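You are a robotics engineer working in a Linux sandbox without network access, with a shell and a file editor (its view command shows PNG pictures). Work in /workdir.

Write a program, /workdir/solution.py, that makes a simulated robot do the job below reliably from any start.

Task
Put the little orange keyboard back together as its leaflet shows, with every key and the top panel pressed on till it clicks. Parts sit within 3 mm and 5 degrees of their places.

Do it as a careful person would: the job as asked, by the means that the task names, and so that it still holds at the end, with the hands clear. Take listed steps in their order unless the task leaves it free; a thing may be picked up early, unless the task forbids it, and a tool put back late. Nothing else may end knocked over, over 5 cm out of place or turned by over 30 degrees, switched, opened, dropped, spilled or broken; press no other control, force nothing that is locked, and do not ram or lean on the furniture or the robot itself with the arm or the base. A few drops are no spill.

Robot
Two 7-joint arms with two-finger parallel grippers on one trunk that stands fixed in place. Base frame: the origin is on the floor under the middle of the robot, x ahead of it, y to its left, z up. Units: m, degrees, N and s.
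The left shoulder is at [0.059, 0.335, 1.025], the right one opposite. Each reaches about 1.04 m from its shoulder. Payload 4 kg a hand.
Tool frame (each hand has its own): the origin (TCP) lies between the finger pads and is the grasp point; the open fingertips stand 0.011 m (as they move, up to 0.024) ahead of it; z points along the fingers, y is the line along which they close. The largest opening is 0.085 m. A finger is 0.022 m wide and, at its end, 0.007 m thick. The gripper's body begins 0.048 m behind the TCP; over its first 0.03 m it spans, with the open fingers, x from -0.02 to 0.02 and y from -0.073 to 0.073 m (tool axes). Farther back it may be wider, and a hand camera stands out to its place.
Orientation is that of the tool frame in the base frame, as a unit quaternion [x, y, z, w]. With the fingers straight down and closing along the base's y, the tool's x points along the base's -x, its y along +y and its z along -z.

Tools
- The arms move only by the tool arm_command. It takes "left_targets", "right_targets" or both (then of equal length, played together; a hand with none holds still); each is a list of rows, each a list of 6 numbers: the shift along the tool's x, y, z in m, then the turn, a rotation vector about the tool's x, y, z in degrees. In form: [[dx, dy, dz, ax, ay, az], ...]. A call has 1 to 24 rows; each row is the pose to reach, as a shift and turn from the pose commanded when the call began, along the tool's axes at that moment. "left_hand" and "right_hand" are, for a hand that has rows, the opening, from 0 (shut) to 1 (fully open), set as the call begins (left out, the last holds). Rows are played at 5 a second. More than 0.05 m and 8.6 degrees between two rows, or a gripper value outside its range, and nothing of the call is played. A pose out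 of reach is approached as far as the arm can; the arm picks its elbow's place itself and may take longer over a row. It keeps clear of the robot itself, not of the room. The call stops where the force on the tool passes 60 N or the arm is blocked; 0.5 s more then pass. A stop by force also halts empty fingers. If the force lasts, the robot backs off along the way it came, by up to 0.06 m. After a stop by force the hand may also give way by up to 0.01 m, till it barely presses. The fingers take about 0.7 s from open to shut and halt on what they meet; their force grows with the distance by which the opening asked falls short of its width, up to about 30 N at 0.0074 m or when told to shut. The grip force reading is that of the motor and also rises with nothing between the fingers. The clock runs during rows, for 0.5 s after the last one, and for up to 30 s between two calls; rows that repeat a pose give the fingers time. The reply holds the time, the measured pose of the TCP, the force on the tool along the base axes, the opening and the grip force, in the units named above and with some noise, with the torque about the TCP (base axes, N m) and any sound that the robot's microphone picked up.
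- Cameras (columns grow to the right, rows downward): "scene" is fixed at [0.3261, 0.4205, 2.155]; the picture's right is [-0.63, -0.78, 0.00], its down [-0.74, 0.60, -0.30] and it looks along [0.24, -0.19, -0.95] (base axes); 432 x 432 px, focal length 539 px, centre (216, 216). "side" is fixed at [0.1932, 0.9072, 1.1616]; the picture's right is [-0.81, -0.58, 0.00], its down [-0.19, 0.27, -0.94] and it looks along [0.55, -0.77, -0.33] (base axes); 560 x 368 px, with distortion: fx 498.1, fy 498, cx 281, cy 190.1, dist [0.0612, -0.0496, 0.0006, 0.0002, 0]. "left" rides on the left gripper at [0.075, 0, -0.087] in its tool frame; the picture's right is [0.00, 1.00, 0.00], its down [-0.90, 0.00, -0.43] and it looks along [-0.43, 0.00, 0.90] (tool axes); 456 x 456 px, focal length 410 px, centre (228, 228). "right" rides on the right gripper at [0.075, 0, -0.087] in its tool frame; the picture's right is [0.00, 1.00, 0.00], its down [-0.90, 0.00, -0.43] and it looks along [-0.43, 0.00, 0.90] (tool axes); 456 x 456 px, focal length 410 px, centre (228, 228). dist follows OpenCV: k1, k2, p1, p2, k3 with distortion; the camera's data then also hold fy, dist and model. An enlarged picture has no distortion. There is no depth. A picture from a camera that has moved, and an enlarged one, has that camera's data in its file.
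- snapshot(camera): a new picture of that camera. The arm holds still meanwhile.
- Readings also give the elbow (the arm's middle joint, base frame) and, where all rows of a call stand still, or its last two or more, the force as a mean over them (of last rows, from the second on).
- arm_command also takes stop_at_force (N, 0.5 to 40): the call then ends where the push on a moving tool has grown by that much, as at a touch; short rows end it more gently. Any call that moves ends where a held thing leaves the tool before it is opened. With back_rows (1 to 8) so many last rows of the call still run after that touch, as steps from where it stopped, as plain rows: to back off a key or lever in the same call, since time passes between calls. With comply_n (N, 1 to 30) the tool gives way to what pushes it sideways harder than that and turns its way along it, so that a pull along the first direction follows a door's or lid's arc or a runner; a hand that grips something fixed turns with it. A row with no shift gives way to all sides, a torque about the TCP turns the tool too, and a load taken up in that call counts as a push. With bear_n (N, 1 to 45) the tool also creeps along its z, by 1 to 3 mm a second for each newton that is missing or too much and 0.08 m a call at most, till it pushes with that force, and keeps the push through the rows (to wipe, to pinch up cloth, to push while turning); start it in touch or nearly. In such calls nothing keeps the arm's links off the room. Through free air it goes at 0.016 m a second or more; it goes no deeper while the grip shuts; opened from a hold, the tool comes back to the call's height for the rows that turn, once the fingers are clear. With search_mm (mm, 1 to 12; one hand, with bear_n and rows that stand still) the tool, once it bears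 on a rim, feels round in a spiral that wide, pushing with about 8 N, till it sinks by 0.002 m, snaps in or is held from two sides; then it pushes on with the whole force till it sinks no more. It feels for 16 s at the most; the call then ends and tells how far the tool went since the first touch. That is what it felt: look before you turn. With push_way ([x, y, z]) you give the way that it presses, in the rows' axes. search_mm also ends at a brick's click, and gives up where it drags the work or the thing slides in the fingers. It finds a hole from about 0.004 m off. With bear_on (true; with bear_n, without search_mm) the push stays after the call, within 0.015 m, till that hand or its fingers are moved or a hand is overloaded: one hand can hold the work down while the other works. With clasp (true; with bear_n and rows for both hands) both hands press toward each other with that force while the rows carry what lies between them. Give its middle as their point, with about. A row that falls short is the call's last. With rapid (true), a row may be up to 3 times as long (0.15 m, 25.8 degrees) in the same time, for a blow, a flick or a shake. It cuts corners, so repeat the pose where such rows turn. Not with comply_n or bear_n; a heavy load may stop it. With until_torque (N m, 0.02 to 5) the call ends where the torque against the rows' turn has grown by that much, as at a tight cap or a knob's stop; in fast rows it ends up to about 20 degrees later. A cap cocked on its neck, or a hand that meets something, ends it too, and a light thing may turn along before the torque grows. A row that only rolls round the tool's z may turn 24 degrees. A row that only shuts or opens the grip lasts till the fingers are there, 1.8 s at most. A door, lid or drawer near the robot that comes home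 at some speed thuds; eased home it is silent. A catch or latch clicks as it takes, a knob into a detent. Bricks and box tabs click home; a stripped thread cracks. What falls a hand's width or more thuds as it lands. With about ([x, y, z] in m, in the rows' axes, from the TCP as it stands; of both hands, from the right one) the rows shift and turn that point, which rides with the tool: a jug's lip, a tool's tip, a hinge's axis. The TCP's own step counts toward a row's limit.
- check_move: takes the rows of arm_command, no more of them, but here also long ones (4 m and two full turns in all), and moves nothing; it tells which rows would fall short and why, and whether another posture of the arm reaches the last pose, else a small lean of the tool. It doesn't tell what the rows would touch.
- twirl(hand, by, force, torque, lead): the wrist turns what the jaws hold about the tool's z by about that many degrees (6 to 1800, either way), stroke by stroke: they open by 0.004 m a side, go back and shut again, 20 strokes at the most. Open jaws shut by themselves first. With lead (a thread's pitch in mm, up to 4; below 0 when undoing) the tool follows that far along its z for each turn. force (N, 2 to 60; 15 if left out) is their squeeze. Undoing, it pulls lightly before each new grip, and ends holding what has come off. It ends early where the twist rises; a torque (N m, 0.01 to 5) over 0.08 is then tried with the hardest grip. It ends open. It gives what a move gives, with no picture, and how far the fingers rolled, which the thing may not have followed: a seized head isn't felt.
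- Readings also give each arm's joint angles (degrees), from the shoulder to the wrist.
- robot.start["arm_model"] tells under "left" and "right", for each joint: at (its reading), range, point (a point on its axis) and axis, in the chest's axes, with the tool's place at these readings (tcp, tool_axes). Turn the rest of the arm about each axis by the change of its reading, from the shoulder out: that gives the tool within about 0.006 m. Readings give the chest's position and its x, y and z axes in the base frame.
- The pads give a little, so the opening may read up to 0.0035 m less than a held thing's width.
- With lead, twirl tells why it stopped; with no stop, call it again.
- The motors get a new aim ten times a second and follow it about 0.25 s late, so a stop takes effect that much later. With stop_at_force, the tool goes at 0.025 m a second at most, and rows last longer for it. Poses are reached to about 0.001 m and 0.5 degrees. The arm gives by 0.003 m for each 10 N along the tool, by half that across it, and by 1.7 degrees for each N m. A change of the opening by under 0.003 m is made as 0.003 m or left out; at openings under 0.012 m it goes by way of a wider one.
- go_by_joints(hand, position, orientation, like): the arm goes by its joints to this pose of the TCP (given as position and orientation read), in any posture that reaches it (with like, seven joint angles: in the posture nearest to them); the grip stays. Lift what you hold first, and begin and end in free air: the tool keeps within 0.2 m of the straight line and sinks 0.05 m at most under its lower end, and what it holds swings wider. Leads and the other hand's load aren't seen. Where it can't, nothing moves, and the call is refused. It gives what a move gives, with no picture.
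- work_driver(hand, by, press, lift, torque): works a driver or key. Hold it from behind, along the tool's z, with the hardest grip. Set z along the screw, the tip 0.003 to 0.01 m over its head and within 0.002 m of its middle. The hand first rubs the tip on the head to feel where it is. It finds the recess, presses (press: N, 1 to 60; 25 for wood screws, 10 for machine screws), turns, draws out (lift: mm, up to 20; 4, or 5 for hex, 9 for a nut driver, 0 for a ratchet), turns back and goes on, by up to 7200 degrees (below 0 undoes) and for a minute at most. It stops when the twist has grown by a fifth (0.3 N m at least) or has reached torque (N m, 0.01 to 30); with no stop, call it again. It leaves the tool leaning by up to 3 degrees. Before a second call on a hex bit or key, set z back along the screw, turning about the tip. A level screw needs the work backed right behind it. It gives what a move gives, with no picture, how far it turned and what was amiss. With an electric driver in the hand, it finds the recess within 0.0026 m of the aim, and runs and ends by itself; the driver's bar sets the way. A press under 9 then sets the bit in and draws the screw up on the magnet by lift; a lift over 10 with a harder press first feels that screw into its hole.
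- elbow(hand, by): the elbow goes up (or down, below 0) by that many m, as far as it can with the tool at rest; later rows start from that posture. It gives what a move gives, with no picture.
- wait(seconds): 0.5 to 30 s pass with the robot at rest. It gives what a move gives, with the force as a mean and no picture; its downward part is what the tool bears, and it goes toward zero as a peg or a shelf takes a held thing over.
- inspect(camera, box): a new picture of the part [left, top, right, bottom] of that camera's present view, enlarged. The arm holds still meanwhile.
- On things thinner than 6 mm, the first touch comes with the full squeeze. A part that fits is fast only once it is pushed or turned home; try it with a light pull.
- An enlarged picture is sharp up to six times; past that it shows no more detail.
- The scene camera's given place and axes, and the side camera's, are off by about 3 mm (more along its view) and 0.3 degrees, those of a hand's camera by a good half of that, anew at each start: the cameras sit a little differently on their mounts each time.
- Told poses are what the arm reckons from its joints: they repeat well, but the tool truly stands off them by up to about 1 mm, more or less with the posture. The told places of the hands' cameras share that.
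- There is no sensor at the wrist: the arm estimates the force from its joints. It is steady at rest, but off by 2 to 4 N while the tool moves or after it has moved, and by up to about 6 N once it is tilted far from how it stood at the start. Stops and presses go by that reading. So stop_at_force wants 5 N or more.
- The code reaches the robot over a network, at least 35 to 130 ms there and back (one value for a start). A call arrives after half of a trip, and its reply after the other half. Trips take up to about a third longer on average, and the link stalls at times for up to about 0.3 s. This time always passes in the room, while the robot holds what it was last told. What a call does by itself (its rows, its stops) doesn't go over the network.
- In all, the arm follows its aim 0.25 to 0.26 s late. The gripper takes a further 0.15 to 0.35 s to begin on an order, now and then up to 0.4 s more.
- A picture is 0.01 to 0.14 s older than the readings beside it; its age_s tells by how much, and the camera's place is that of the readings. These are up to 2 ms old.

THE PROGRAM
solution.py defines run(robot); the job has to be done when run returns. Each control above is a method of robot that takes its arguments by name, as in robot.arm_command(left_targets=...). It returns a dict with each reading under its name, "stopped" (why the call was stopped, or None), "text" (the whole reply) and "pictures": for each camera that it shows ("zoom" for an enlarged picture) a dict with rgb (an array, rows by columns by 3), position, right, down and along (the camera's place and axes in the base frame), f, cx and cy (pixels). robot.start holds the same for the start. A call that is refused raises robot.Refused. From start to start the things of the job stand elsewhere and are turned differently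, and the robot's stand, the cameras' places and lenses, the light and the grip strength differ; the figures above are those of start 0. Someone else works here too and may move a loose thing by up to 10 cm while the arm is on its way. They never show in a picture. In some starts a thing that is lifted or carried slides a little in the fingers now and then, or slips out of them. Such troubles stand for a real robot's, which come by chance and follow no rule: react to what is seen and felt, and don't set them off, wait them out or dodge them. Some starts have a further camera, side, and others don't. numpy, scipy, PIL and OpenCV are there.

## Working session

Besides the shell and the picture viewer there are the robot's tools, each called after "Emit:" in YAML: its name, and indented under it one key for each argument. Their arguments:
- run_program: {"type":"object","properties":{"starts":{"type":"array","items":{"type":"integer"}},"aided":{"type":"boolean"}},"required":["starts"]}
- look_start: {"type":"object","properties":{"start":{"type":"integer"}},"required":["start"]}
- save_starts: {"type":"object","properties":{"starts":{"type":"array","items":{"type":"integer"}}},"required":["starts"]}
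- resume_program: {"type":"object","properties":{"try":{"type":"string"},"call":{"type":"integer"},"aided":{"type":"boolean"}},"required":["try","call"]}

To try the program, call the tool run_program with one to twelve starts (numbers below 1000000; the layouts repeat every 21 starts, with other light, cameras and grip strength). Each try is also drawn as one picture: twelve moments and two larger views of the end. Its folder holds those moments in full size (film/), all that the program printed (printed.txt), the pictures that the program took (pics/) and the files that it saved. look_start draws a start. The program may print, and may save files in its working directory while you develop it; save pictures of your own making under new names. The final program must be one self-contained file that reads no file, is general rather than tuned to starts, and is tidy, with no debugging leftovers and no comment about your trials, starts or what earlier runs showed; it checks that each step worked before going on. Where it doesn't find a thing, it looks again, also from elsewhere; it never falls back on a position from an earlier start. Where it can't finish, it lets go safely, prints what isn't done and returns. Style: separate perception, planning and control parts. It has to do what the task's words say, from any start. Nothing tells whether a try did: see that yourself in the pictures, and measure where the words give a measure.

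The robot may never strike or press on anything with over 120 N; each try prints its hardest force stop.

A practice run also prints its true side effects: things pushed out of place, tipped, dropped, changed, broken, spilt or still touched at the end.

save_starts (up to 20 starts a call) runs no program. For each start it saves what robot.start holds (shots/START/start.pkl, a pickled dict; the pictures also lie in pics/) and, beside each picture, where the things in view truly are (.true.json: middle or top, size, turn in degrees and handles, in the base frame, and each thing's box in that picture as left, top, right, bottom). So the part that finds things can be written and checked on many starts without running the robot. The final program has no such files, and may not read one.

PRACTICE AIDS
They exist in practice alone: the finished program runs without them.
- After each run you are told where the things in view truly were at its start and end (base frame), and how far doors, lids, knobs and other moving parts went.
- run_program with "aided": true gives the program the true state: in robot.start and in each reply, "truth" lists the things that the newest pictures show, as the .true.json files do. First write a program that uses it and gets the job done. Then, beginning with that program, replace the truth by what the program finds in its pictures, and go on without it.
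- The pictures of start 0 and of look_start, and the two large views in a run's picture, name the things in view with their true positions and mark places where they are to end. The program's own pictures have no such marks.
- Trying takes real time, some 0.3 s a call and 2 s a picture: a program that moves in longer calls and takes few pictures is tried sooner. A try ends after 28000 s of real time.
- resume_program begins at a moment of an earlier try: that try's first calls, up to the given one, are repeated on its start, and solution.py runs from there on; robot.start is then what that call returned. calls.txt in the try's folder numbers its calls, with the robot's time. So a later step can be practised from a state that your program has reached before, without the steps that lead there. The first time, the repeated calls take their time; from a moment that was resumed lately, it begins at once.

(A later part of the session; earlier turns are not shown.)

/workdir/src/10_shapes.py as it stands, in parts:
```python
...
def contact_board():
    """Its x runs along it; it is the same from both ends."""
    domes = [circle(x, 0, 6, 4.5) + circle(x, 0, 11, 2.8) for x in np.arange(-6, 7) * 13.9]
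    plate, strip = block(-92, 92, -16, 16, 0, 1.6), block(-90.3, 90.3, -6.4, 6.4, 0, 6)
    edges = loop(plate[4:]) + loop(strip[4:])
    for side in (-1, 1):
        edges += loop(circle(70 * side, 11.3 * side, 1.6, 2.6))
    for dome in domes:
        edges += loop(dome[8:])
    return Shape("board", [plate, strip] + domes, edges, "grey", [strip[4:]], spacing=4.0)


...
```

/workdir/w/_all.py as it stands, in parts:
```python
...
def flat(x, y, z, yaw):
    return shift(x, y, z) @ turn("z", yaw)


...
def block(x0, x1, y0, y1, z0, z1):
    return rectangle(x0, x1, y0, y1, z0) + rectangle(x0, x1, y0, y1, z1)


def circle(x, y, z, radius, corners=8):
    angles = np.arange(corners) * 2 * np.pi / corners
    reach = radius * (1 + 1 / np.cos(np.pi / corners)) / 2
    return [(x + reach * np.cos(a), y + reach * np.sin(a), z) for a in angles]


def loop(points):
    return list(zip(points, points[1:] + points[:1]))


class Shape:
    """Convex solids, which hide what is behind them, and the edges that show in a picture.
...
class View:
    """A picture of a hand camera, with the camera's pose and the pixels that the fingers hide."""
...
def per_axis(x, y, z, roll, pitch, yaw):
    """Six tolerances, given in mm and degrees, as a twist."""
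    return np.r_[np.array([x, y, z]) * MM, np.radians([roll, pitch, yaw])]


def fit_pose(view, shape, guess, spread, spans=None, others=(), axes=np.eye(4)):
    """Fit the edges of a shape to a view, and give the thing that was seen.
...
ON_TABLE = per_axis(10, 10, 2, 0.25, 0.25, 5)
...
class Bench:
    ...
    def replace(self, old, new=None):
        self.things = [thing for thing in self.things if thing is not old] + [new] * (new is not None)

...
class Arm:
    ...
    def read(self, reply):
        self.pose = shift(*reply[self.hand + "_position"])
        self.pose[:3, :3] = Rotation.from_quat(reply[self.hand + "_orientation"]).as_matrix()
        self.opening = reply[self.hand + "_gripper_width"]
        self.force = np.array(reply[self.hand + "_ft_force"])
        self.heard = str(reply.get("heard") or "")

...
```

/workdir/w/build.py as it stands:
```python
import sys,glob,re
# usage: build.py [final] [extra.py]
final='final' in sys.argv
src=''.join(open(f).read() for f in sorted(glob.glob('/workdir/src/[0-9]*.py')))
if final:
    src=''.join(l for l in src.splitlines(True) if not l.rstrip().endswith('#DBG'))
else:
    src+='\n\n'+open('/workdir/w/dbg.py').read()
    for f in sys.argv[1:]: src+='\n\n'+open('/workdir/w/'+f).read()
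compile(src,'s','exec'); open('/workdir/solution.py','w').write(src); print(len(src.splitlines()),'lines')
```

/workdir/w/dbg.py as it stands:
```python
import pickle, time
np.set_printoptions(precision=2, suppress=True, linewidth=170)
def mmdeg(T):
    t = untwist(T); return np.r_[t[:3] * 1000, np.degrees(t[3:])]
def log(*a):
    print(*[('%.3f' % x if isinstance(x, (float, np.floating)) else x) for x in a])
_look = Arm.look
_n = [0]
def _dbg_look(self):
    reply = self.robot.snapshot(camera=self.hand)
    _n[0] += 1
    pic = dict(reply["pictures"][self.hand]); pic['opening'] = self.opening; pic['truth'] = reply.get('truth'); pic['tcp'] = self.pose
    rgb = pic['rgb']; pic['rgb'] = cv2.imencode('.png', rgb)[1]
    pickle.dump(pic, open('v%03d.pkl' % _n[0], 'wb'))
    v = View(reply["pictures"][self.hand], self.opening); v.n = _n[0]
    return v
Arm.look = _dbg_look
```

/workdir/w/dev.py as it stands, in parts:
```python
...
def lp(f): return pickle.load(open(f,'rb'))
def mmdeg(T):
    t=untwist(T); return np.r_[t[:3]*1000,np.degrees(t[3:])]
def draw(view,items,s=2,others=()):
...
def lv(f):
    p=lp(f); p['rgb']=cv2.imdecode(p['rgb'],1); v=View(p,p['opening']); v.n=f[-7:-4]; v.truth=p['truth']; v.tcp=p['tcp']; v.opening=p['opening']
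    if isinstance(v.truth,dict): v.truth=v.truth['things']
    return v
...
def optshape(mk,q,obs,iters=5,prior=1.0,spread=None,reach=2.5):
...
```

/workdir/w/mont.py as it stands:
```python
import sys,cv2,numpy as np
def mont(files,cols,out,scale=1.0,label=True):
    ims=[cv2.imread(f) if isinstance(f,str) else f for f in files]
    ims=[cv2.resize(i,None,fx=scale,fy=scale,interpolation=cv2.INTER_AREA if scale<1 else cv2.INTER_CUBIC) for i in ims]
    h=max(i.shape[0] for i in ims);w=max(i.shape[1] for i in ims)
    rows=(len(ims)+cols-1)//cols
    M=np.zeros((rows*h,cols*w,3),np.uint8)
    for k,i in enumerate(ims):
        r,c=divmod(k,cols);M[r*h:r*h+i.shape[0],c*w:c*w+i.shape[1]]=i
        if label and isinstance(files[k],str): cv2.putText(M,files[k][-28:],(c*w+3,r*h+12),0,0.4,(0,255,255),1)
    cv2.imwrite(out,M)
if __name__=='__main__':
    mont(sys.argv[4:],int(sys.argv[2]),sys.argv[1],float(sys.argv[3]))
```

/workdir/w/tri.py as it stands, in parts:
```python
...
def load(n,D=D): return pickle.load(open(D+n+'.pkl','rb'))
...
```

View /workdir/w/a.png

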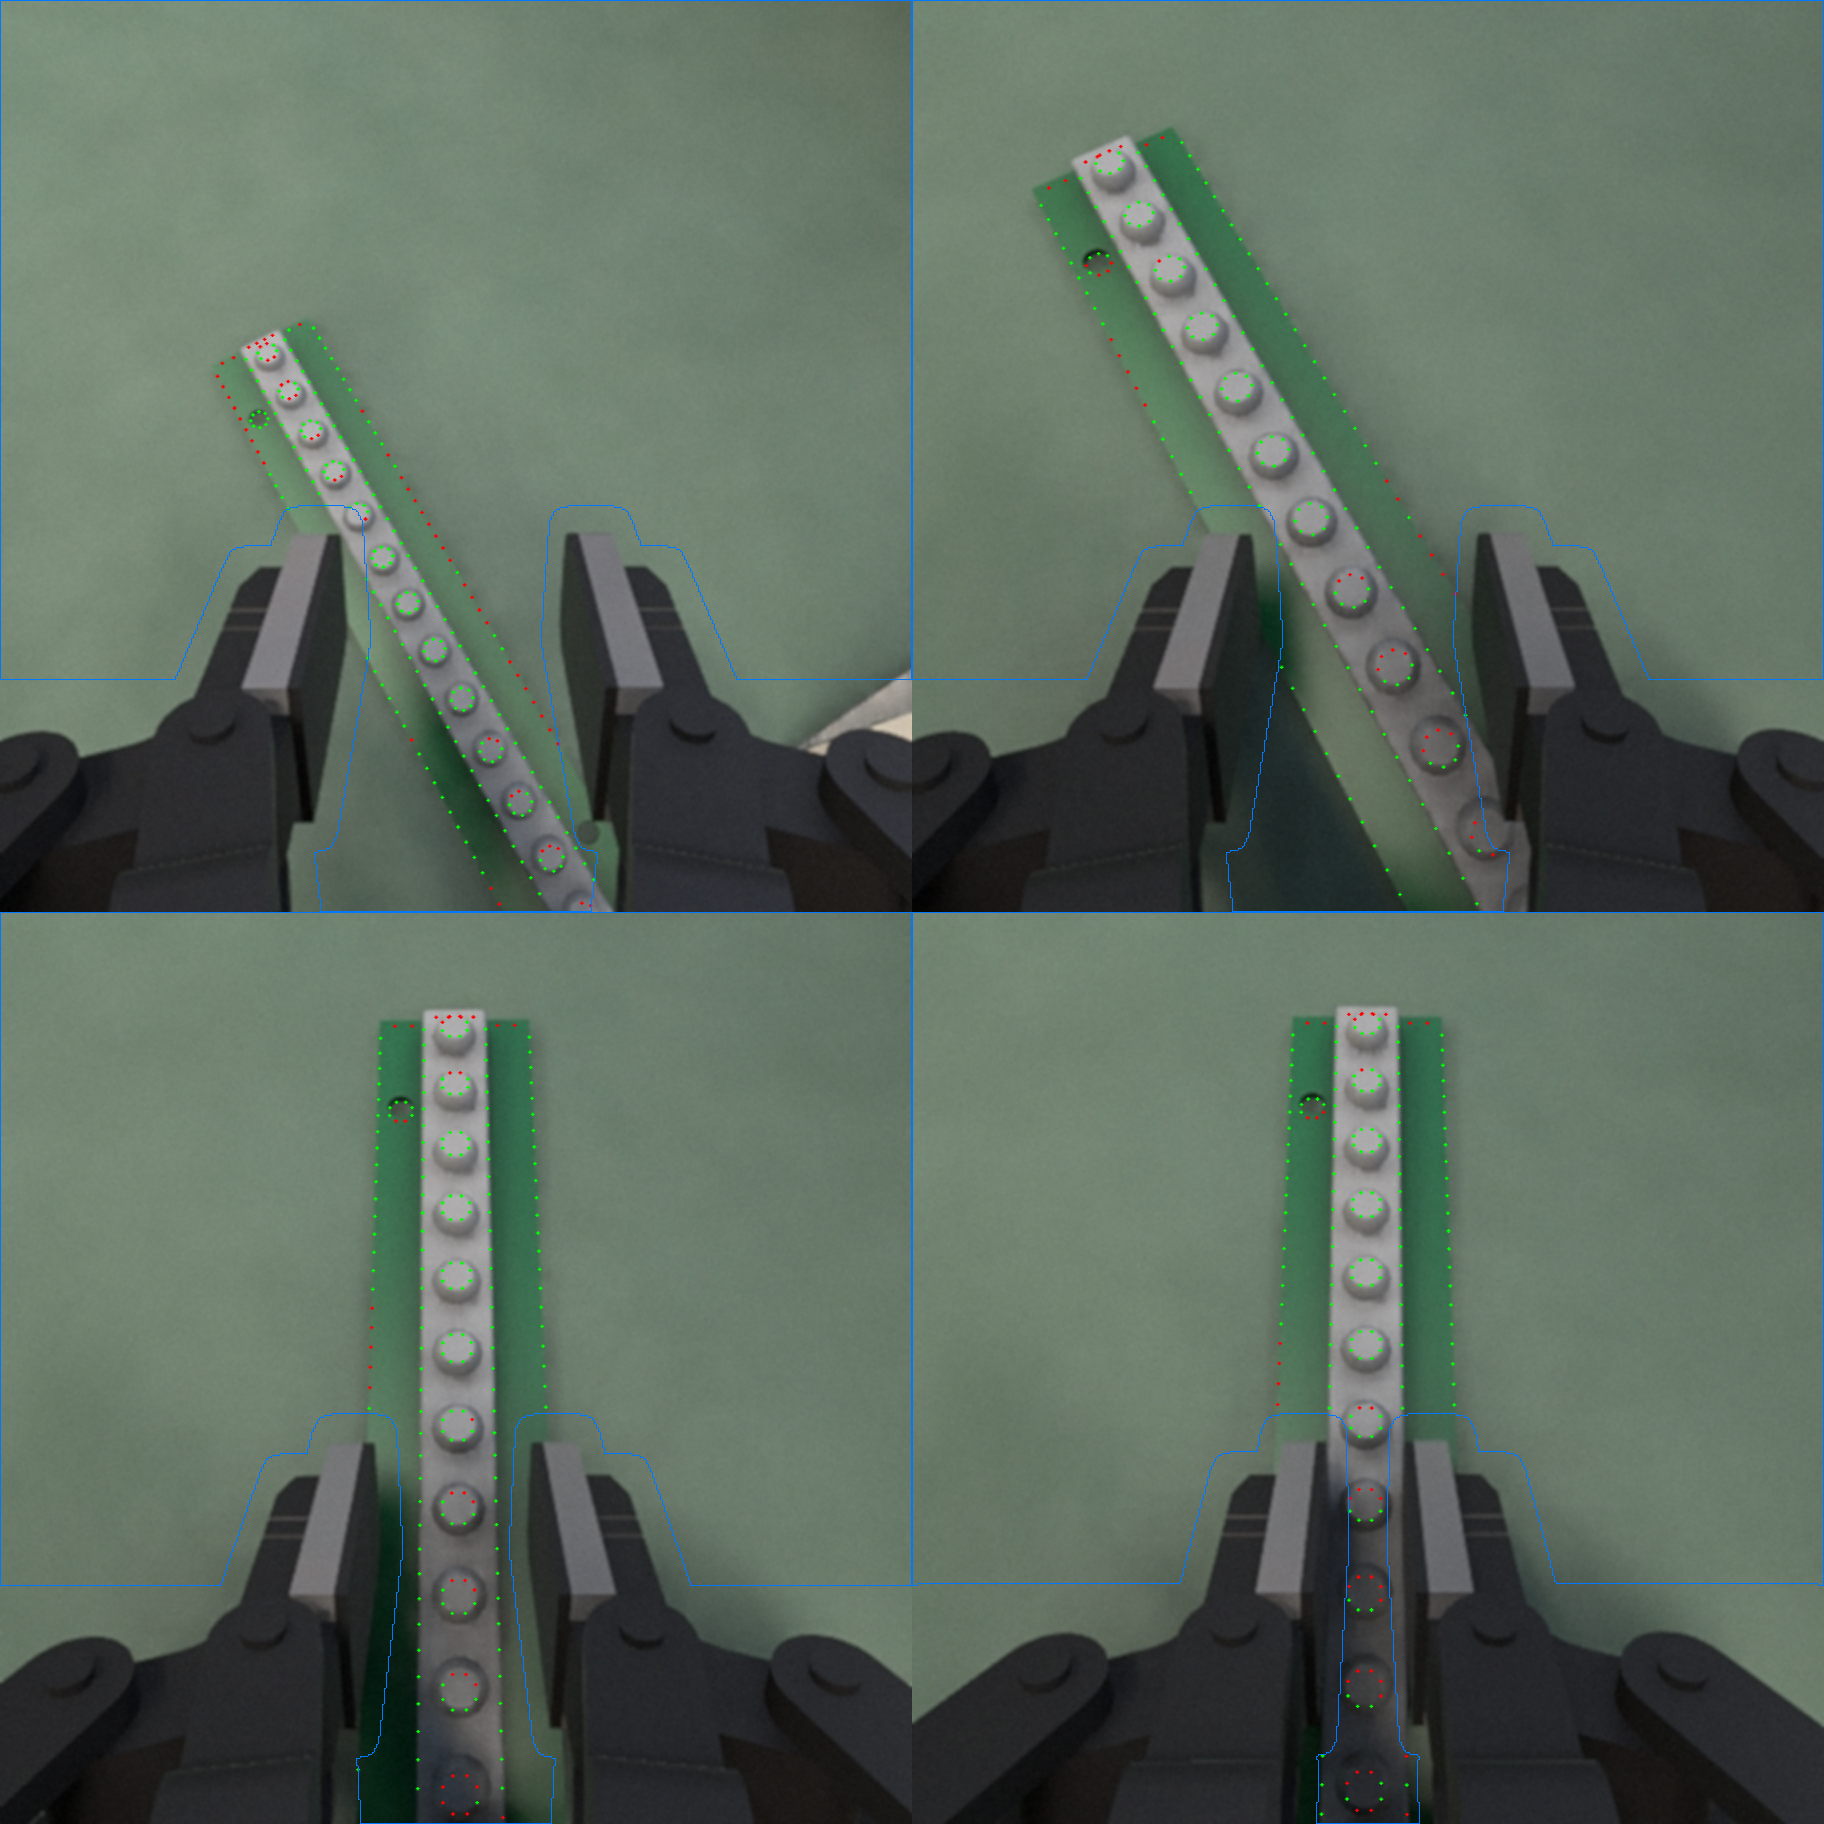

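```bash
cd /workdir; rm -f w/a.png; python3 w/mont.py w/a.png 4 0.7 runs/004_start0/b0_z0.png runs/004_start0/b0_z1.png runs/004_start0/b0_z2.png runs/004_start0/b0_z3.png runs/004_start0/b1_z0.png runs/004_start0/b1_z1.png runs/004_start0/b1_z2.png runs/004_start0/b1_z3.png; python3 -c "
import json,pickle
t=json.load(open('/workdir/start0/pics/000_scene.true.json')) if __import__('os').path.exists('/workdir/start0/pics/000_scene.true.json') else None
print(t)
import glob
t=json.load(open(glob.glob('/workdir/shots/0/pics/*scene.true.json')[0]))
for x in (t['things'] if isinstance(t,dict) else t): print(x)
p=pickle.load(open('runs/004_start0/b0_z0.pkl','rb')); print({k:(v.shape if hasattr(v,'shape') else v) for k,v in p.items() if k!='truth'})
" | cut -c1-260 | head -30
```

```text
None
{'name': 'keyboard case', 'centre': [0.674, 0.09, 0.764], 'size': [0.22, 0.185, 0.047], 'yaw': -85.0, 'tilt': 0, 'foot_top_z': [0.74, 0.787], 'box': [175, 154, 280, 256]}
{'name': 'contact board', 'centre': [0.873, 0.377, 0.745], 'size': [0.184, 0.032, 0.011], 'yaw': -93.0, 'tilt': 0, 'foot_top_z': [0.74, 0.751], 'box': [69, 192, 132, 239]}
{'name': 'black key', 'centre': [0.733, 0.482, 0.753], 'size': [0.011, 0.093, 0.026], 'yaw': -92.0, 'tilt': 0, 'foot_top_z': [0.74, 0.766], 'box': [87, 263, 111, 294]}
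{'name': 'black key', 'centre': [0.751, 0.545, 0.753], 'size': [0.011, 0.093, 0.026], 'yaw': -128.0, 'tilt': 0, 'foot_top_z': [0.74, 0.766], 'box': [71, 269, 79, 306]}
{'name': 'black key', 'centre': [0.645, -0.28, 0.753], 'size': [0.011, 0.093, 0.026], 'yaw': -74.0, 'tilt': 0, 'foot_top_z': [0.74, 0.766], 'box': [318, 125, 349, 147]}
{'name': 'black key', 'centre': [0.827, -0.359, 0.753], 'size': [0.011, 0.093, 0.026], 'yaw': -74.0, 'tilt': 0, 'foot_top_z': [0.74, 0.766], 'box': [297, 67, 326, 88]}
{'name': 'black key', 'centre': [0.682, -0.336, 0.753], 'size': [0.011, 0.093, 0.026], 'yaw': -107.0, 'tilt': 0, 'foot_top_z': [0.74, 0.766], 'box': [330, 101, 348, 131]}
{'name': 'white key', 'centre': [0.702, -0.123, 0.748], 'size': [0.022, 0.14, 0.016], 'yaw': -87.0, 'tilt': 0, 'foot_top_z': [0.74, 0.756], 'box': [259, 135, 300, 174]}
{'name': 'white key', 'centre': [0.673, 0.256, 0.748], 'size': [0.022, 0.14, 0.016], 'yaw': -87.0, 'tilt': 0, 'foot_top_z': [0.74, 0.756], 'box': [162, 222, 201, 265]}
{'name': 'white key', 'centre': [0.67, 0.35, 0.748], 'size': [0.022, 0.14, 0.016], 'yaw': -95.0, 'tilt': 0, 'foot_top_z': [0.74, 0.756], 'box': [138, 241, 171, 289]}
{'name': 'white key', 'centre': [0.681, 0.41, 0.748], 'size': [0.022, 0.14, 0.016], 'yaw': -96.0, 'tilt': 0, 'foot_top_z': [0.74, 0.756], 'box': [116, 253, 150, 301]}
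{'name': 'white key', 'centre': [0.705, -0.073, 0.748], 'size': [0.022, 0.14, 0.016], 'yaw': -91.0, 'tilt': 0, 'foot_top_z': [0.74, 0.756], 'box': [248, 143, 285, 184]}
{'name': 'white key', 'centre': [0.713, -0.223, 0.748], 'size': [0.022, 0.14, 0.016], 'yaw': -95.0, 'tilt': 0, 'foot_top_z': [0.74, 0.756], 'box': [287, 111, 321, 152]}
{'name': 'white key', 'centre': [0.697, -0.175, 0.748], 'size': [0.022, 0.14, 0.016], 'yaw': -91.0, 'tilt': 0, 'foot_top_z': [0.74, 0.756], 'box': [277, 124, 314, 165]}
{'name': 'white key', 'centre': [0.715, 0.303, 0.748], 'size': [0.022, 0.14, 0.016], 'yaw': -89.0, 'tilt': 0, 'foot_top_z': [0.74, 0.756], 'box': [138, 219, 177, 264]}
{'name': 'top panel', 'centre': [0.843, -0.116, 0.749], 'size': [0.22, 0.056, 0.019], 'yaw': -87.0, 'tilt': 0, 'foot_top_z': [0.74, 0.759], 'box': [211, 90, 280, 151]}
{'position': (3,), 'right': (3,), 'down': (3,), 'along': (3,), 'f': 1003.5, 'cx': 454.5, 'cy': 460.4, 'age_s': 0.083, 'rgb': (456, 456, 3)}
```

View /workdir/w/a.png

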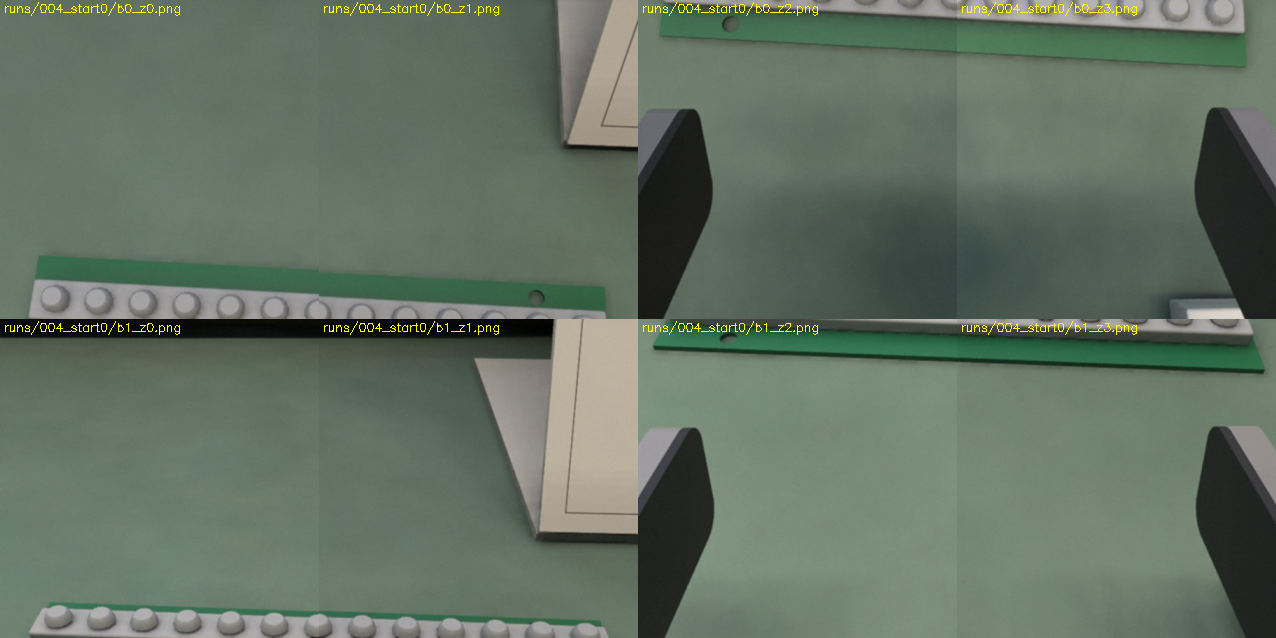

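```bash
cd /workdir; rm -f w/a.png; cat > w/t6.py <<'E'
exec(open('/workdir/w/dev.py').read())
def mk(q,top=True,base=True):
    L,W,sl,sw,sz,pitch,rt,zt,rb,hx,hy,hr,pz=q
    domes = [circle(x, 0, sz, rb) + circle(x, 0, zt, rt) for x in np.arange(-6, 7) * pitch]
    plate, strip = block(-L, L, -W, W, 0, pz), block(-sl, sl, -sw, sw, 0, sz)
    edges = loop(plate[4:]) + loop(strip[4:])
    for side in (-1, 1):
        edges += loop(circle(hx * side, hy * side, pz, hr))
    for dome in domes:
        if top: edges += loop(dome[8:])
        if base: edges += loop(dome[:8])
    return Shape("board", [plate, strip] + domes, edges, "grey", [strip[4:]], spacing=4.0)
q=[92,16,91,6.4,6.5,13.9,2.8,10.5,4.5,70,11.3,2.6,1.6]
obs=[]
for n,g in ((6,flat(.8733,.3775,.739,86.9)),(7,flat(.8733,.3775,.739,86.9)),(10,flat(.883,.376,.739,56.3)),(11,flat(.883,.376,.739,56.3)),(12,flat(.883,.376,.739,55.8)),(14,flat(.883,.376,.739,55.8)),(15,flat(.883,.376,.739,55.8))):
    v=lv('runs/013_start0/v%03d.pkl'%n); obs.append((v,fit_pose(v,mk(q,0,0),g,ON_TABLE,per_axis(4,4,0,0,0,1)).pose))
for n in ['b0','b1']+['b%d_z%d'%(a,b) for a in (0,1) for b in range(4)]:
    p=lp('runs/004_start0/%s.pkl'%n); v=View(p,0.085); obs.append((v,fit_pose(v,mk(q,0,0),flat(.8733,.3775,.739,86.9),ON_TABLE,per_axis(4,4,0,0,0,1)).pose))
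for v,P in obs: print(mmdeg(P))
q,obs=optshape(mk,q,obs,iters=6,prior=0.5,spread=per_axis(10,10,1,.25,.25,5))
for top,base in ((1,1),(1,0),(0,1),(0,0)):
    sh=mk(q,top,base); print(top,base,np.array([fit_pose(v,sh,P,ON_TABLE).support for v,P in obs]))
sh=mk(q)
cv2.imwrite('w/a.png',np.hstack([draw(obs[i][0],[(sh,obs[i][1])],2)[:,100:800] for i in (1,4)]))
E
python3 w/t6.py
```

```text
[873.15 377.75 739.06   0.01  -0.01  86.95]
[873.2  377.15 739.88   0.04   0.01  86.98]
[882.43 375.52 739.55   0.02   0.    56.38]
[882.25 374.78 739.97   0.01  -0.01  56.25]
[882.24 374.79 740.35  -0.     0.    55.87]
[882.79 374.8  740.24   0.01  -0.01  55.81]
[882.29 375.28 740.17   0.    -0.03  55.81]
[874.61 377.37 741.14  -0.04  -0.02  87.03]
[874.39 377.13 739.61  -0.03  -0.    87.87]
[874.97 376.08 739.27  -0.01  -0.01  86.99]
[874.4  376.76 739.55  -0.01   0.02  87.01]
[874.54 378.16 738.    -0.02  -0.02  87.02]
[874.35 377.29 737.73  -0.01  -0.03  87.02]
[874.72 376.78 739.81   0.01   0.    87.23]
[876.49 375.19 738.45   0.09   0.06  87.19]
[874.21 377.36 740.2    0.02  -0.05  87.12]
[874.1  376.93 740.3   -0.03   0.    87.08]
[92.   16.03 90.33  6.47  6.54 13.78  3.   10.35  4.52 69.97 11.31  2.6   1.45] rms 0.81 sup 0.72 z -0.6
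[92.23 16.05 90.21  6.49  6.49 13.75  3.06 10.3   4.54 70.14 11.3   2.62  1.32] rms 0.65 sup 0.86 z -0.1
[92.31 16.06 90.2   6.49  6.5  13.74  3.07 10.34  4.55 70.21 11.28  2.63  1.3 ] rms 0.61 sup 0.87 z -0.0
[92.31 16.05 90.18  6.49  6.65 13.73  3.08 10.52  4.56 70.22 11.27  2.63  1.44] rms 0.56 sup 0.90 z 0.1
[92.35 16.06 90.2   6.49  6.52 13.74  3.08 10.36  4.56 70.25 11.28  2.63  1.29] rms 0.61 sup 0.86 z -0.1
[92.33 16.05 90.17  6.49  6.67 13.73  3.08 10.53  4.56 70.23 11.26  2.63  1.44] rms 0.56 sup 0.90 z 0.1
1 1 [0.96 0.94 0.95 0.92 0.9  0.95 0.91 0.98 0.97 0.9  0.83 0.78 0.98 0.96 0.92 1.   0.45]
1 0 [0.95 0.93 0.94 0.92 0.91 0.96 0.92 0.98 0.97 1.   1.   0.84 1.   0.92 0.9  1.   1.  ]
0 1 [0.96 0.96 0.94 0.93 0.92 0.91 0.93 0.96 0.91 0.82 0.74 0.77 0.97 0.93 0.75 1.   0.45]
0 0 [0.88 0.92 0.86 0.97 0.98 0.87 0.97 0.94 0.89 1.   1.   0.88 1.   0.86 0.77 1.   1.  ]
```

View /workdir/w/a.png

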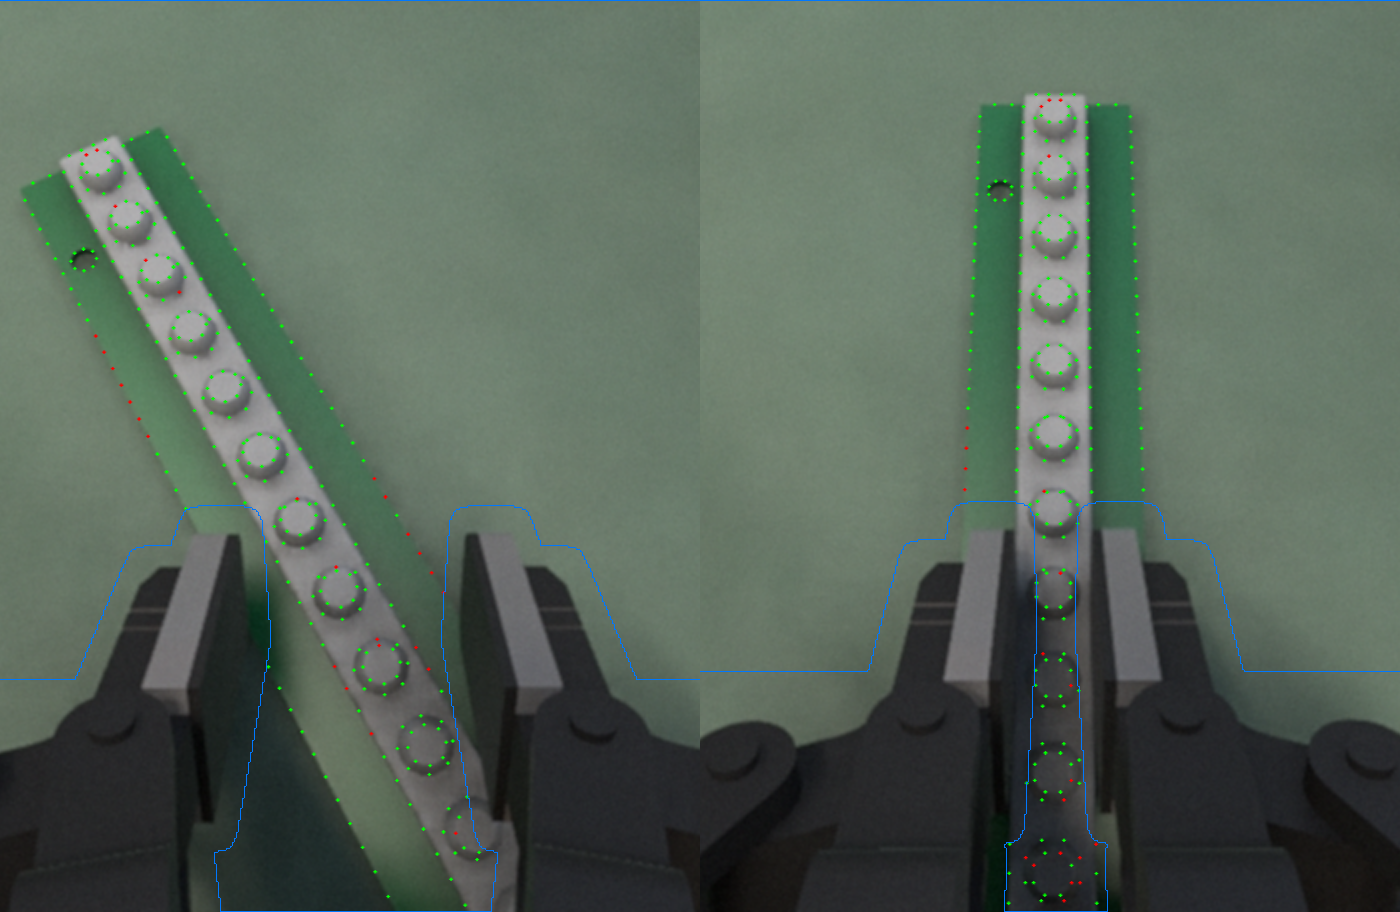

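```bash
cd /workdir; python3 - <<'E'
s=open('src/10_shapes.py').read()
s=s.replace("circle(x, 0, 6, 4.5) + circle(x, 0, 11, 2.8) for x in np.arange(-6, 7) * 13.9]","circle(x, 0, 6.6, 4.55) + circle(x, 0, 10.5, 3.1) for x in np.arange(-6, 7) * 13.73]")
s=s.replace("block(-92, 92, -16, 16, 0, 1.6), block(-90.3, 90.3, -6.4, 6.4, 0, 6)","block(-92.3, 92.3, -16, 16, 0, 1.5), block(-90.2, 90.2, -6.5, 6.5, 0, 6.6)")
s=s.replace("circle(70 * side, 11.3 * side, 1.6, 2.6)","circle(70.2 * side, 11.3 * side, 1.5, 2.6)")
open('src/10_shapes.py','w').write(s)
E
python3 w/build.py
```

```text
1385 lines
```

Emit:
run_program:
  starts: [0]

```text
start 0: the program ran to its end; ended at 259 s after 221 calls; force stops 0; side effects: kb black1 on the floor; kb black2 is still touched; picture: runs/014_start0/film.png
truly, at the start (base frame, m): keyboard case middle [0.674, 0.09, 0.764], turned -85.0 degrees; contact board middle [0.873, 0.377, 0.745], turned -93.0 degrees; black key middle [0.733, 0.482, 0.753], turned -92.0 degrees; black key middle [0.751, 0.545, 0.753], turned -128.0 degrees; black key middle [0.645, -0.28, 0.753], turned -74.0 degrees; black key middle [0.827, -0.359, 0.753], turned -74.0 degrees; black key middle [0.682, -0.336, 0.753], turned -107.0 degrees; white key middle [0.702, -0.123, 0.748], turned -87.0 degrees; white key middle [0.673, 0.256, 0.748], turned -87.0 degrees; white key middle [0.67, 0.35, 0.748], turned -95.0 degrees; white key middle [0.681, 0.41, 0.748], turned -96.0 degrees; white key middle [0.705, -0.073, 0.748], turned -91.0 degrees; white key middle [0.713, -0.223, 0.748], turned -95.0 degrees; white key middle [0.697, -0.175, 0.748], turned -91.0 degrees; white key middle [0.715, 0.303, 0.748], turned -89.0 degrees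; top panel middle [0.843, -0.116, 0.749], turned -87.0 degrees
truly, at the end (base frame, m): keyboard case middle [0.672, 0.09, 0.764], turned -85.0 degrees; contact board middle [0.677, 0.091, 0.753], turned 95.0 degrees; black key middle [0.673, 0.161, 0.773], turned -85.0 degrees; black key middle [0.517, 0.407, 0.006], turned 64.0 degrees; black key middle [0.447, 0.499, 1.013], turned -91.0 degrees; black key middle [0.827, -0.359, 0.753], turned -74.0 degrees; black key middle [0.682, -0.336, 0.753], turned -107.0 degrees; white key middle [0.702, -0.123, 0.748], turned -87.0 degrees; white key middle [0.673, 0.256, 0.748], turned -87.0 degrees; white key middle [0.67, 0.35, 0.748], turned -95.0 degrees; white key middle [0.681, 0.41, 0.748], turned -96.0 degrees; white key middle [0.705, -0.073, 0.748], turned -91.0 degrees; white key middle [0.713, -0.223, 0.748], turned -95.0 degrees; white key middle [0.697, -0.175, 0.748], turned -91.0 degrees; white key middle [0.715, 0.303, 0.748], turned -89.0 degrees; top panel middle [0.843, -0.116, 0.749], turned -87.0 degrees
.11] 0.984
   case 34 [-0.04  0.03  0.27 -0.07 -0.04 -0.03] 0.947
   rel [ 0.75  0.82 26.1   0.19 -0.78 -0.35]
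      ! 215.800  stopped in row 1 (right hand): the force on the tool changed by as much as was asked; the commanded pose now l []
   held 35 [-0.    0.01 -0.15 -0.03 -0.16 -0.08] 0.896
   case 35 [ 0.46  0.14 -0.12 -0.03  0.01  0.04] 0.962
   rel [ 0.06  0.37 25.98 -0.19 -0.78 -0.08]
      ! 225.600 thud, thud None []
   case 36 [-0.05 -1.19 -2.41  0.12  0.17  0.33] 0.910
   at place 36 [ 2.29 -0.21  0.89 -0.29  0.23 -0.03] 0.629
      ! 228.800  stopped in row 1 (left hand): the force on the tool changed by as much as was asked; the commanded pose now li []
   touch True [-0.45  0.33 13.75]
     press 12 [0.6 0.9 6.5] [667.61 161.75 799.26]
     press 20 [-1.   1.3 10.7] [667.66 161.74 799.16]
     press 27 [-0.9  0.5 13. ] [667.76 161.71 799.17]
     press 34 [-1.7  1.7 17.2] [667.82 161.51 799.08]
     press 41 [-2.8  1.6 21.2] [667.77 161.45 799.08]
     press 47 [-1.9  2.  23.2] [667.84 161.56 799.1 ]
     press 51 [-1.1  2.  26.5] [667.91 161.65 798.52]
   pressed False [-0.85  0.33 12.95]
      ! 237.900  stopped in row 1 (left hand): the force on the tool changed by as much as was asked; the commanded pose now li []
   touch True [ 0.35 -0.41 12.95]
     press 12 [-1.9 -0.4  7. ] [692.45 163.27 798.45]
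     press 20 [-1.2 -0.1 10.5] [692.45 163.22 798.46]
     press 27 [-1.  -0.5 12.7] [692.47 163.27 798.37]
     press 34 [-2.1  0.5 16.6] [692.52 163.13 798.38]
     press 41 [-2.1 -0.1 18.9] [692.54 163.17 798.39]
     press 47 [-1.2  0.1 22.4] [692.59 163.18 798.31]
     press 51 [-1.5  1.1 25. ] [692.61 163.12 798.31]
   pressed False [ 0.05 -0.51 12.75]
      ! 247.600  stopped in row 1 (left hand): the force on the tool changed by as much as was asked; the commanded pose now li []
   touch True [ 0.54 -0.45 12.65]
     press 12 [-0.7 -1.4  7.4] [642.64 158.7  798.15]
     press 20 [-1.8 -0.2 12. ] [642.65 158.7  798.16]
     press 27 [-0.8  0.1 13.8] [642.67 158.61 798.07]
     press 34 [-2.5  0.6 18.7] [642.62 158.61 798.08]
     press 41 [-1.2  1.  21.2] [642.69 158.56 798.  ]
     press 47 [-1.7  0.6 25.5] [642.69 158.51 798.01]
     press 51 [-2.4  1.8 28.5] [642.76 158.5  798.02]
   pressed False [-0.06 -0.45 12.45]
TROUBLE the black key didn't click
Not finished: the black key didn't click. Still to be put on: black key, black key, black key, black key, black key, C key, C key, D key, D key, D key, E key, E key, end key, panel.
```

```bash
cd /workdir; head -90 runs/014_start0/printed.txt | cut -c1-200
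```

```text
survey 1 0.740 0.080 ['board', 'black key', 'black key', 'black key', 'black key', 'black key', 'C key', 'C key', 'D key', 'D key', 'D key', 'E key', 'E key', 'panel']
survey 2 0.740 0.280 ['black key', 'black key', 'black key', 'black key', 'black key', 'C key', 'C key', 'D key', 'D key', 'D key', 'E key', 'E key', 'panel']
survey 3 0.740 0.480 ['black key', 'black key', 'black key', 'black key', 'black key', 'C key', 'C key', 'D key', 'D key', 'D key', 'E key', 'E key', 'panel']
survey 4 0.740 -0.120 ['black key', 'black key', 'black key', 'black key', 'black key']
survey 5 0.740 -0.320 []
      ! 48.900  stopped in row 3 (left hand): the force on the tool changed by as much as was asked; the commanded pose now li []
table left 739.825 738.437 [0.6  0.3  0.77]
take board [875.15 377.98 740.74] 86.972 left cost 1.500 skew -30 [-20.    0.    3.2] room 20.000
   again 6 board ('board', array([-0.38,  2.02, -1.37, -0.  , -0.1 ,  0.02]), np.float64(0.96))
   between 7 True [-0.56 -0.65  0.45 -0.23  0.07 -0.11] [-0.85 -0.24  0.53  0.06 -0.08 -0.03] 0.907
   gripped 8 [-0.1   0.26 -2.11  0.09 -0.08 -0.47] 0.890
   held 9 [ 0.02 -0.01 -0.13 -0.02 -0.05  0.08] 0.882
   case 9 [-1.3  -0.95  0.69 -0.13  0.11  0.03] 0.958
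   rel [-0.52  0.77 51.76 -0.08  0.14  0.12]
   held 10 [-0.    0.04 -0.11  0.04 -0.27 -0.01] 0.894
   case 10 [-0.24  0.34  0.04 -0.   -0.14 -0.05] 0.929
   rel [ 0.48  0.63 12.28 -0.17 -0.12  0.21]
   held 11 [ 0.05  0.04 -0.15  0.04  0.15  0.04] 0.955
   case 11 [ 0.09 -0.16  0.02 -0.18  0.08  0.05] 0.932
   rel [-0.27  0.06  0.37 -0.07  0.21 -0.3 ]
   case 12 [ 0.4   0.97 -0.65  0.26  0.   -0.06] 0.849
   at place 12 [ 0.16  0.02 -0.43 -0.21 -0.35 -0.22] 0.999
take black key [734.63 483.24 737.37] -1.851 left cost 0.000 skew 0 [-28.   0.  14.] room 20.000
   again 13 black key ('black key', array([-1.49, -0.64, -1.04,  0.  , -0.02,  0.09]), np.float64(1.0))
   between 14 True [ 0.62 -0.59  0.3  -0.06 -0.01 -0.08] [ 0.25  0.    0.46  0.02 -0.13 -0.31] 0.810
   gripped 15 [-0.77  0.55 -1.55 -0.15  0.08 -0.79] 0.773
   held 16 [ 0.06 -0.08  0.39 -0.04  0.49 -0.  ] 0.898
   case 16 [ 0.19 -0.34  0.38 -0.08 -0.3  -0.16] 0.928
   rel [ 0.59 -0.72 38.74  0.29  0.77 -0.03]
   held 17 [ 0.13 -0.1   0.28 -0.01  0.39  0.06] 0.898
   case 17 [ 0.02  0.2  -0.18 -0.01 -0.29  0.03] 0.947
   rel [-0.66  0.04 30.74 -0.04  0.51  0.44]
   held 18 [ 0.02 -0.14  0.06 -0.    0.21  0.14] 0.944
   case 18 [-0.3   0.24  0.01 -0.07 -0.11 -0.04] 0.919
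   rel [ 0.1  -0.05 12.41  0.13  0.91  0.09]
   held 19 [ 0.02 -0.02 -0.34  0.01  0.85  0.11] 0.909
   case 19 [ 0.11 -0.24 -0.21 -0.01 -0.07 -0.01] 0.924
   rel [ 0.03 -0.03  5.1   0.1   0.67  0.2 ]
   case 20 [-0.11  0.53 -0.26  0.24  0.56  0.19] 0.901
   at place 20 [ 0.85 -0.21 -4.08  0.18 -0.87 -0.07] 0.921
      ! 104.100 snap stopped in row 1 (left hand): the force on the tool changed by as much as was asked; the commanded pose now li []
   touch True [ 0.26 -0.08  0.25]
     press 12 [ 0.6 -1.   3.9] [671.32 161.22 785.99]
     press 20 [-0.2  0.   8. ] [671.37 161.17 785.9 ]
     press 27 [-1.6  0.5 11.1] [671.42 161.12 785.9 ]
     press 34 [-1.   0.8 14.5] [671.44 161.38 785.71]
     press 41 [-0.9  0.6 17. ] [671.39 161.32 785.72]
     press 47 [-2.3  1.9 21.2] [671.51 161.38 785.73]
     press 51 [-3.1  2.3 25. ] [671.51 161.33 785.64]
   pressed False [-0.14  0.22 -0.15]
      ! 114.300  stopped in row 1 (left hand): the force on the tool changed by as much as was asked; the commanded pose now li []
   touch True [-0.87 -0.52  0.15]
     press 12 [-1.8  0.   6.4] [694.11 162.67 785.88]
     press 20 [-1.7  0.8  9.6] [694.17 162.62 785.8 ]
     press 27 [-1.5  0.5 11.7] [694.19 162.63 785.81]
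     press 34 [-2.7  1.7 15.6] [694.19 162.63 785.71]
     press 41 [-2.9  1.2 19.3] [694.19 162.58 785.72]
     press 47 [-1.6  1.8 21.3] [694.26 162.58 785.74]
     press 51 [-2.2  1.5 24.7] [694.26 162.63 785.65]
   pressed False [-1.37 -0.42 -0.15]
      ! 124.400  stopped in row 1 (left hand): the force on the tool changed by as much as was asked; the commanded pose now li []
   touch True [0.77 0.42 0.35]
     press 12 [-1.2  0.1  5.8] [645.75 159.63 785.97]
     press 20 [-2.3  1.6 10.3] [645.7  159.63 785.98]
     press 27 [-2.2  1.  12.7] [645.82 159.68 785.99]
     press 34 [-1.6  1.5 16.6] [645.79 159.64 785.91]
     press 41 [-3.3  2.1 21.2] [645.84 159.63 785.91]
     press 47 [-2.4  2.9 24.1] [645.84 159.63 785.72]
     press 51 [-2.7  3.  28.2] [645.86 159.63 785.64]
   pressed False [ 0.17  0.62 -0.15]
TROUBLE the black key didn't click
take black key [752.89 544.78 738.68] -37.798 left cost 0.000 skew 0 [-28.   0.  14.] room 20.000
   again 21 black key ('black key', array([-0.01, -1.48, -1.53,  0.02, -0.02, -0.07]), np.float64(1.0))
   between 22 True [-0.11 -0.12  0.08  0.25 -0.18  0.21] [-0.39  0.38 -0.41 -0.04 -0.13  0.1 ] 0.828
   gripped 23 [-0.11  0.84 -0.51 -0.08  0.05 -0.07] 0.727
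   held 24 [ 0.29 -0.12 -0.3  -0.02  0.52  0.09] 0.888
   case 24 [-2.53 -0.33  0.1  -0.17 -0.26  0.63] 0.932
   rel [ 4.63 -0.47 40.62  0.16  0.54 -0.55]
   held 25 [-0.06 -0.09  0.57 -0.02  0.26  0.1 ] 0.877
   case 25 [-0.12  0.3   0.07  0.06 -0.09 -0.11] 0.909
   rel [-0.91 -0.4  30.73 -0.13  0.57  0.47]
      ! 149.200  stopped in row 1 (left hand): the force on the tool changed by as much as was asked; the commanded pose now li []
   held 26 [-0.08 -0.    0.   -0.06  1.08  0.08] 0.881
   case 26 [ 0.34  0.13 -0.1  -0.12 -0.16  0.08] 0.919
   rel [ 0.19 -0.3  26.79 -0.25  1.54  0.58]
      ! 150.300  stopped in row 1 (left hand): the force on the tool changed by as much as was asked; the commanded pose now li []
   held 27 [-0.04  0.04  0.35 -0.04  0.45  0.09] 0.886
   case 27 [ 0.09 -0.29  0.33 -0.04 -0.09  0.03] 0.908
   rel [-0.33 -1.1  27.2  -0.35  2.13  0.18]
   case 28 [0.05 0.1  0.42 0.27 0.57 0.15] 0.899
```

View /workdir/runs/014_start0/film.png

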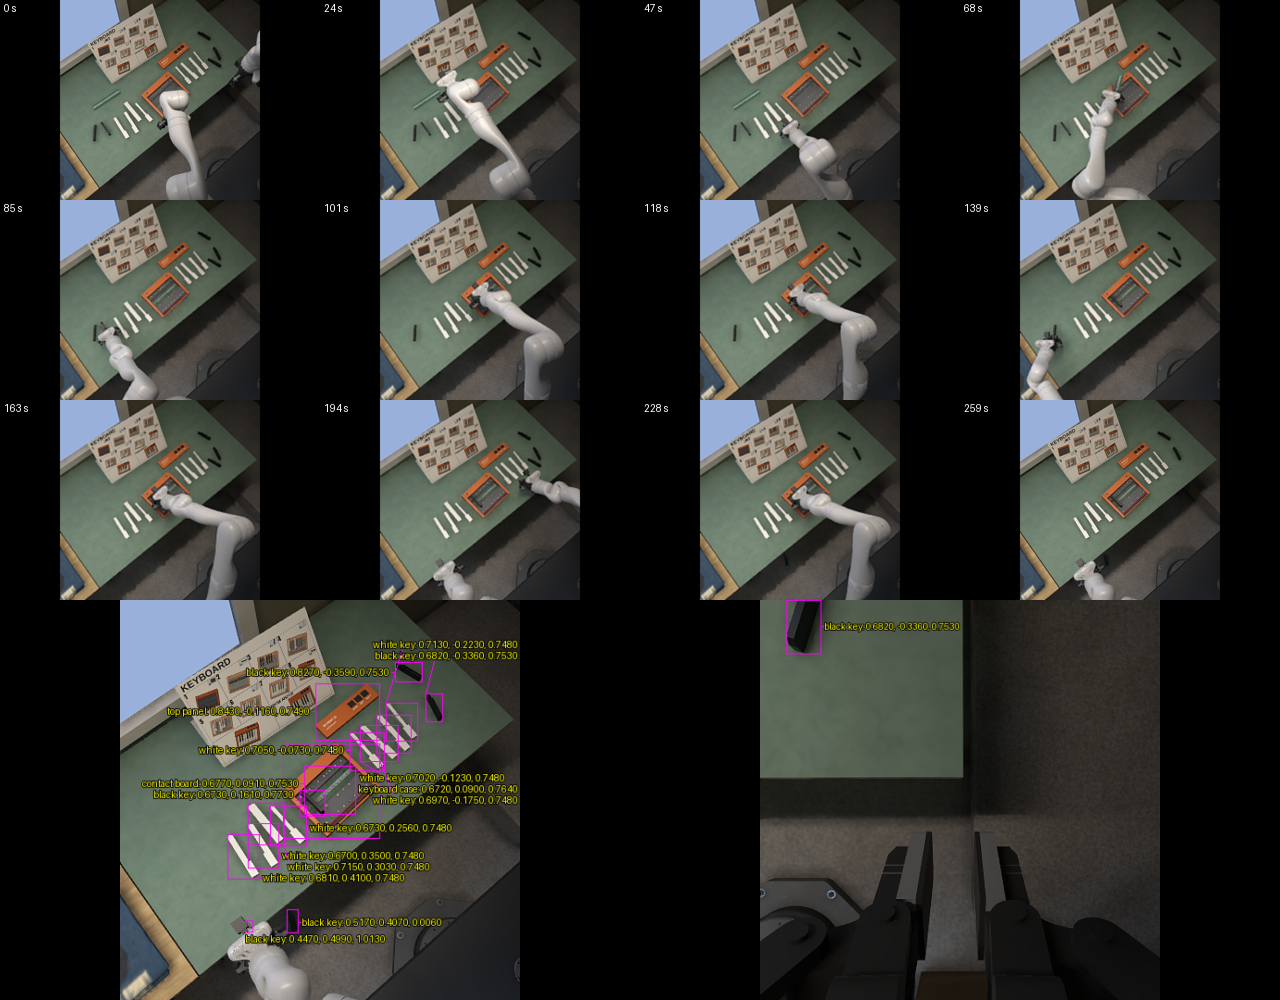

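```bash
cd /workdir; sed -n 60,105p runs/014_start0/calls.txt | cut -c1-330; grep -n -i "snap" runs/01[012]*/printed.txt | cut -c1-300 | head; grep -B12 -A3 -i snap runs/012_start1/printed.txt | cut -c1-220
```

```text
60 96.7 s arm_command
61 96.7 s snapshot
62 97.9 s arm_command
63 98.7 s arm_command
64 99.4 s arm_command
65 101.0 s arm_command
66 101.0 s snapshot
67 102.6 s arm_command
68 104.1 s arm_command
69 104.8 s arm_command
70 105.6 s arm_command
71 106.3 s arm_command
72 107.0 s arm_command
73 107.8 s arm_command
74 108.5 s arm_command
75 109.3 s arm_command
76 110.0 s arm_command
77 111.2 s arm_command
78 112.1 s arm_command
79 112.9 s arm_command
80 114.3 s arm_command
81 115.1 s arm_command
82 115.8 s arm_command
83 116.5 s arm_command
84 117.3 s arm_command
85 118.0 s arm_command
86 118.8 s arm_command
87 119.5 s arm_command
88 120.3 s arm_command
89 121.4 s arm_command
90 123.0 s arm_command
91 124.4 s arm_command
92 125.2 s arm_command
93 125.9 s arm_command
94 126.7 s arm_command
95 127.4 s arm_command
96 128.2 s arm_command
97 128.9 s arm_command
98 129.7 s arm_command
99 130.4 s arm_command
100 131.6 s arm_command
101 132.3 s arm_command
102 135.5 s arm_command
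103 135.5 s snapshot
104 136.9 s arm_command
105 138.7 s arm_command
runs/012_start1/printed.txt:76:  F 28 [ 0.8   0.05 -0.53] [-8.1  2.5 27.5] {'stopped': None, 'time': 147.2, "left joints allow a turn about the tool's z of": [270.0, -220.0], 'heard': 'snap'}
  moved True [ 0.75  0.17  0.09  0.42  0.2  -0.07] [-0.5 -0.8  3.4]
over 25 inhand [ 0.09  0.02 -0.18 -0.01 -0.13  0.  ] 0.987 case [ 0.1  -0.41 -0.17  0.19 -0.25  0.15] 0.672 573 rel [ 1.04  0.78 30.55  0.06  0.03  0.04]
  moved True [ 0.07 -0.29 -0.04  0.07 -0.03  0.  ] [-1.5 -1.8  1.9]
over 26 inhand [ 0.05  0.03 -0.14 -0.01 -0.13  0.  ] 0.911 case [ 0.03 -0.04 -0.16 -0.16 -0.02 -0.  ] 0.691 509 rel [-0.24  0.07 19.42  0.21  0.06  0.05]
  moved True [ 0.1  -0.56 -0.15 -0.57 -0.21  0.18] [-1.2 -1.   1.8]
low 27 case [-0.11 -0.2   0.14 -0.    0.05 -0.02] 0.588 rel [-0.11  0.12  4.96 -0.13 -0.02 -0.19] 0.797
{'stopped': None, 'time': 135.2, "left joints allow a turn about the tool's z of": [340.0, -290.0]}
released 28 case [ 0.08  0.34 -0.17  0.02  0.   -0.04] 0.697 rel [-0.4  -0.15  4.2  -0.01  0.48  0.1 ] 0.963
 touch [ 0.5  -0.25  0.07] [-0.1 -0.7  4.3] {'stopped': "stopped in row 1 (left hand): the force on the tool changed by as much as was asked; the commanded pose now lies on the row's line, as far along as the tool got", 
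  F 8 [ 0.9  -0.25 -0.03] [ 0.1 -0.8  7.8] {'stopped': None, 'time': 143.0, "left joints allow a turn about the tool's z of": [270.0, -210.0]}
  F 14 [ 0.9  -0.25 -0.13] [-2.3  0.3 13.9] {'stopped': None, 'time': 144.5, "left joints allow a turn about the tool's z of": [270.0, -210.0]}
  F 20 [ 0.9  -0.25 -0.13] [-5.   1.2 20.1] {'stopped': None, 'time': 145.8, "left joints allow a turn about the tool's z of": [270.0, -210.0]}
  F 28 [ 0.8   0.05 -0.53] [-8.1  2.5 27.5] {'stopped': None, 'time': 147.2, "left joints allow a turn about the tool's z of": [270.0, -220.0], 'heard': 'snap'}
  F 36 [ 2.1  -0.35 -0.53] [-11.5   4.1  37.6] {'stopped': None, 'time': 148.6, "left joints allow a turn about the tool's z of": [270.0, -220.0]}
  F 45 [ 3.6  -1.35 -0.83] [-12.4   4.   46.4] {'stopped': None, 'time': 149.9, "left joints allow a turn about the tool's z of": [270.0, -220.0]}
 touch [ 0.21  0.14 -0.43] [-1.7 -1.   5.3] {'stopped': None, 'time': 154.4, "left joints allow a turn about the tool's z of": [240.0, -200.0]}
```

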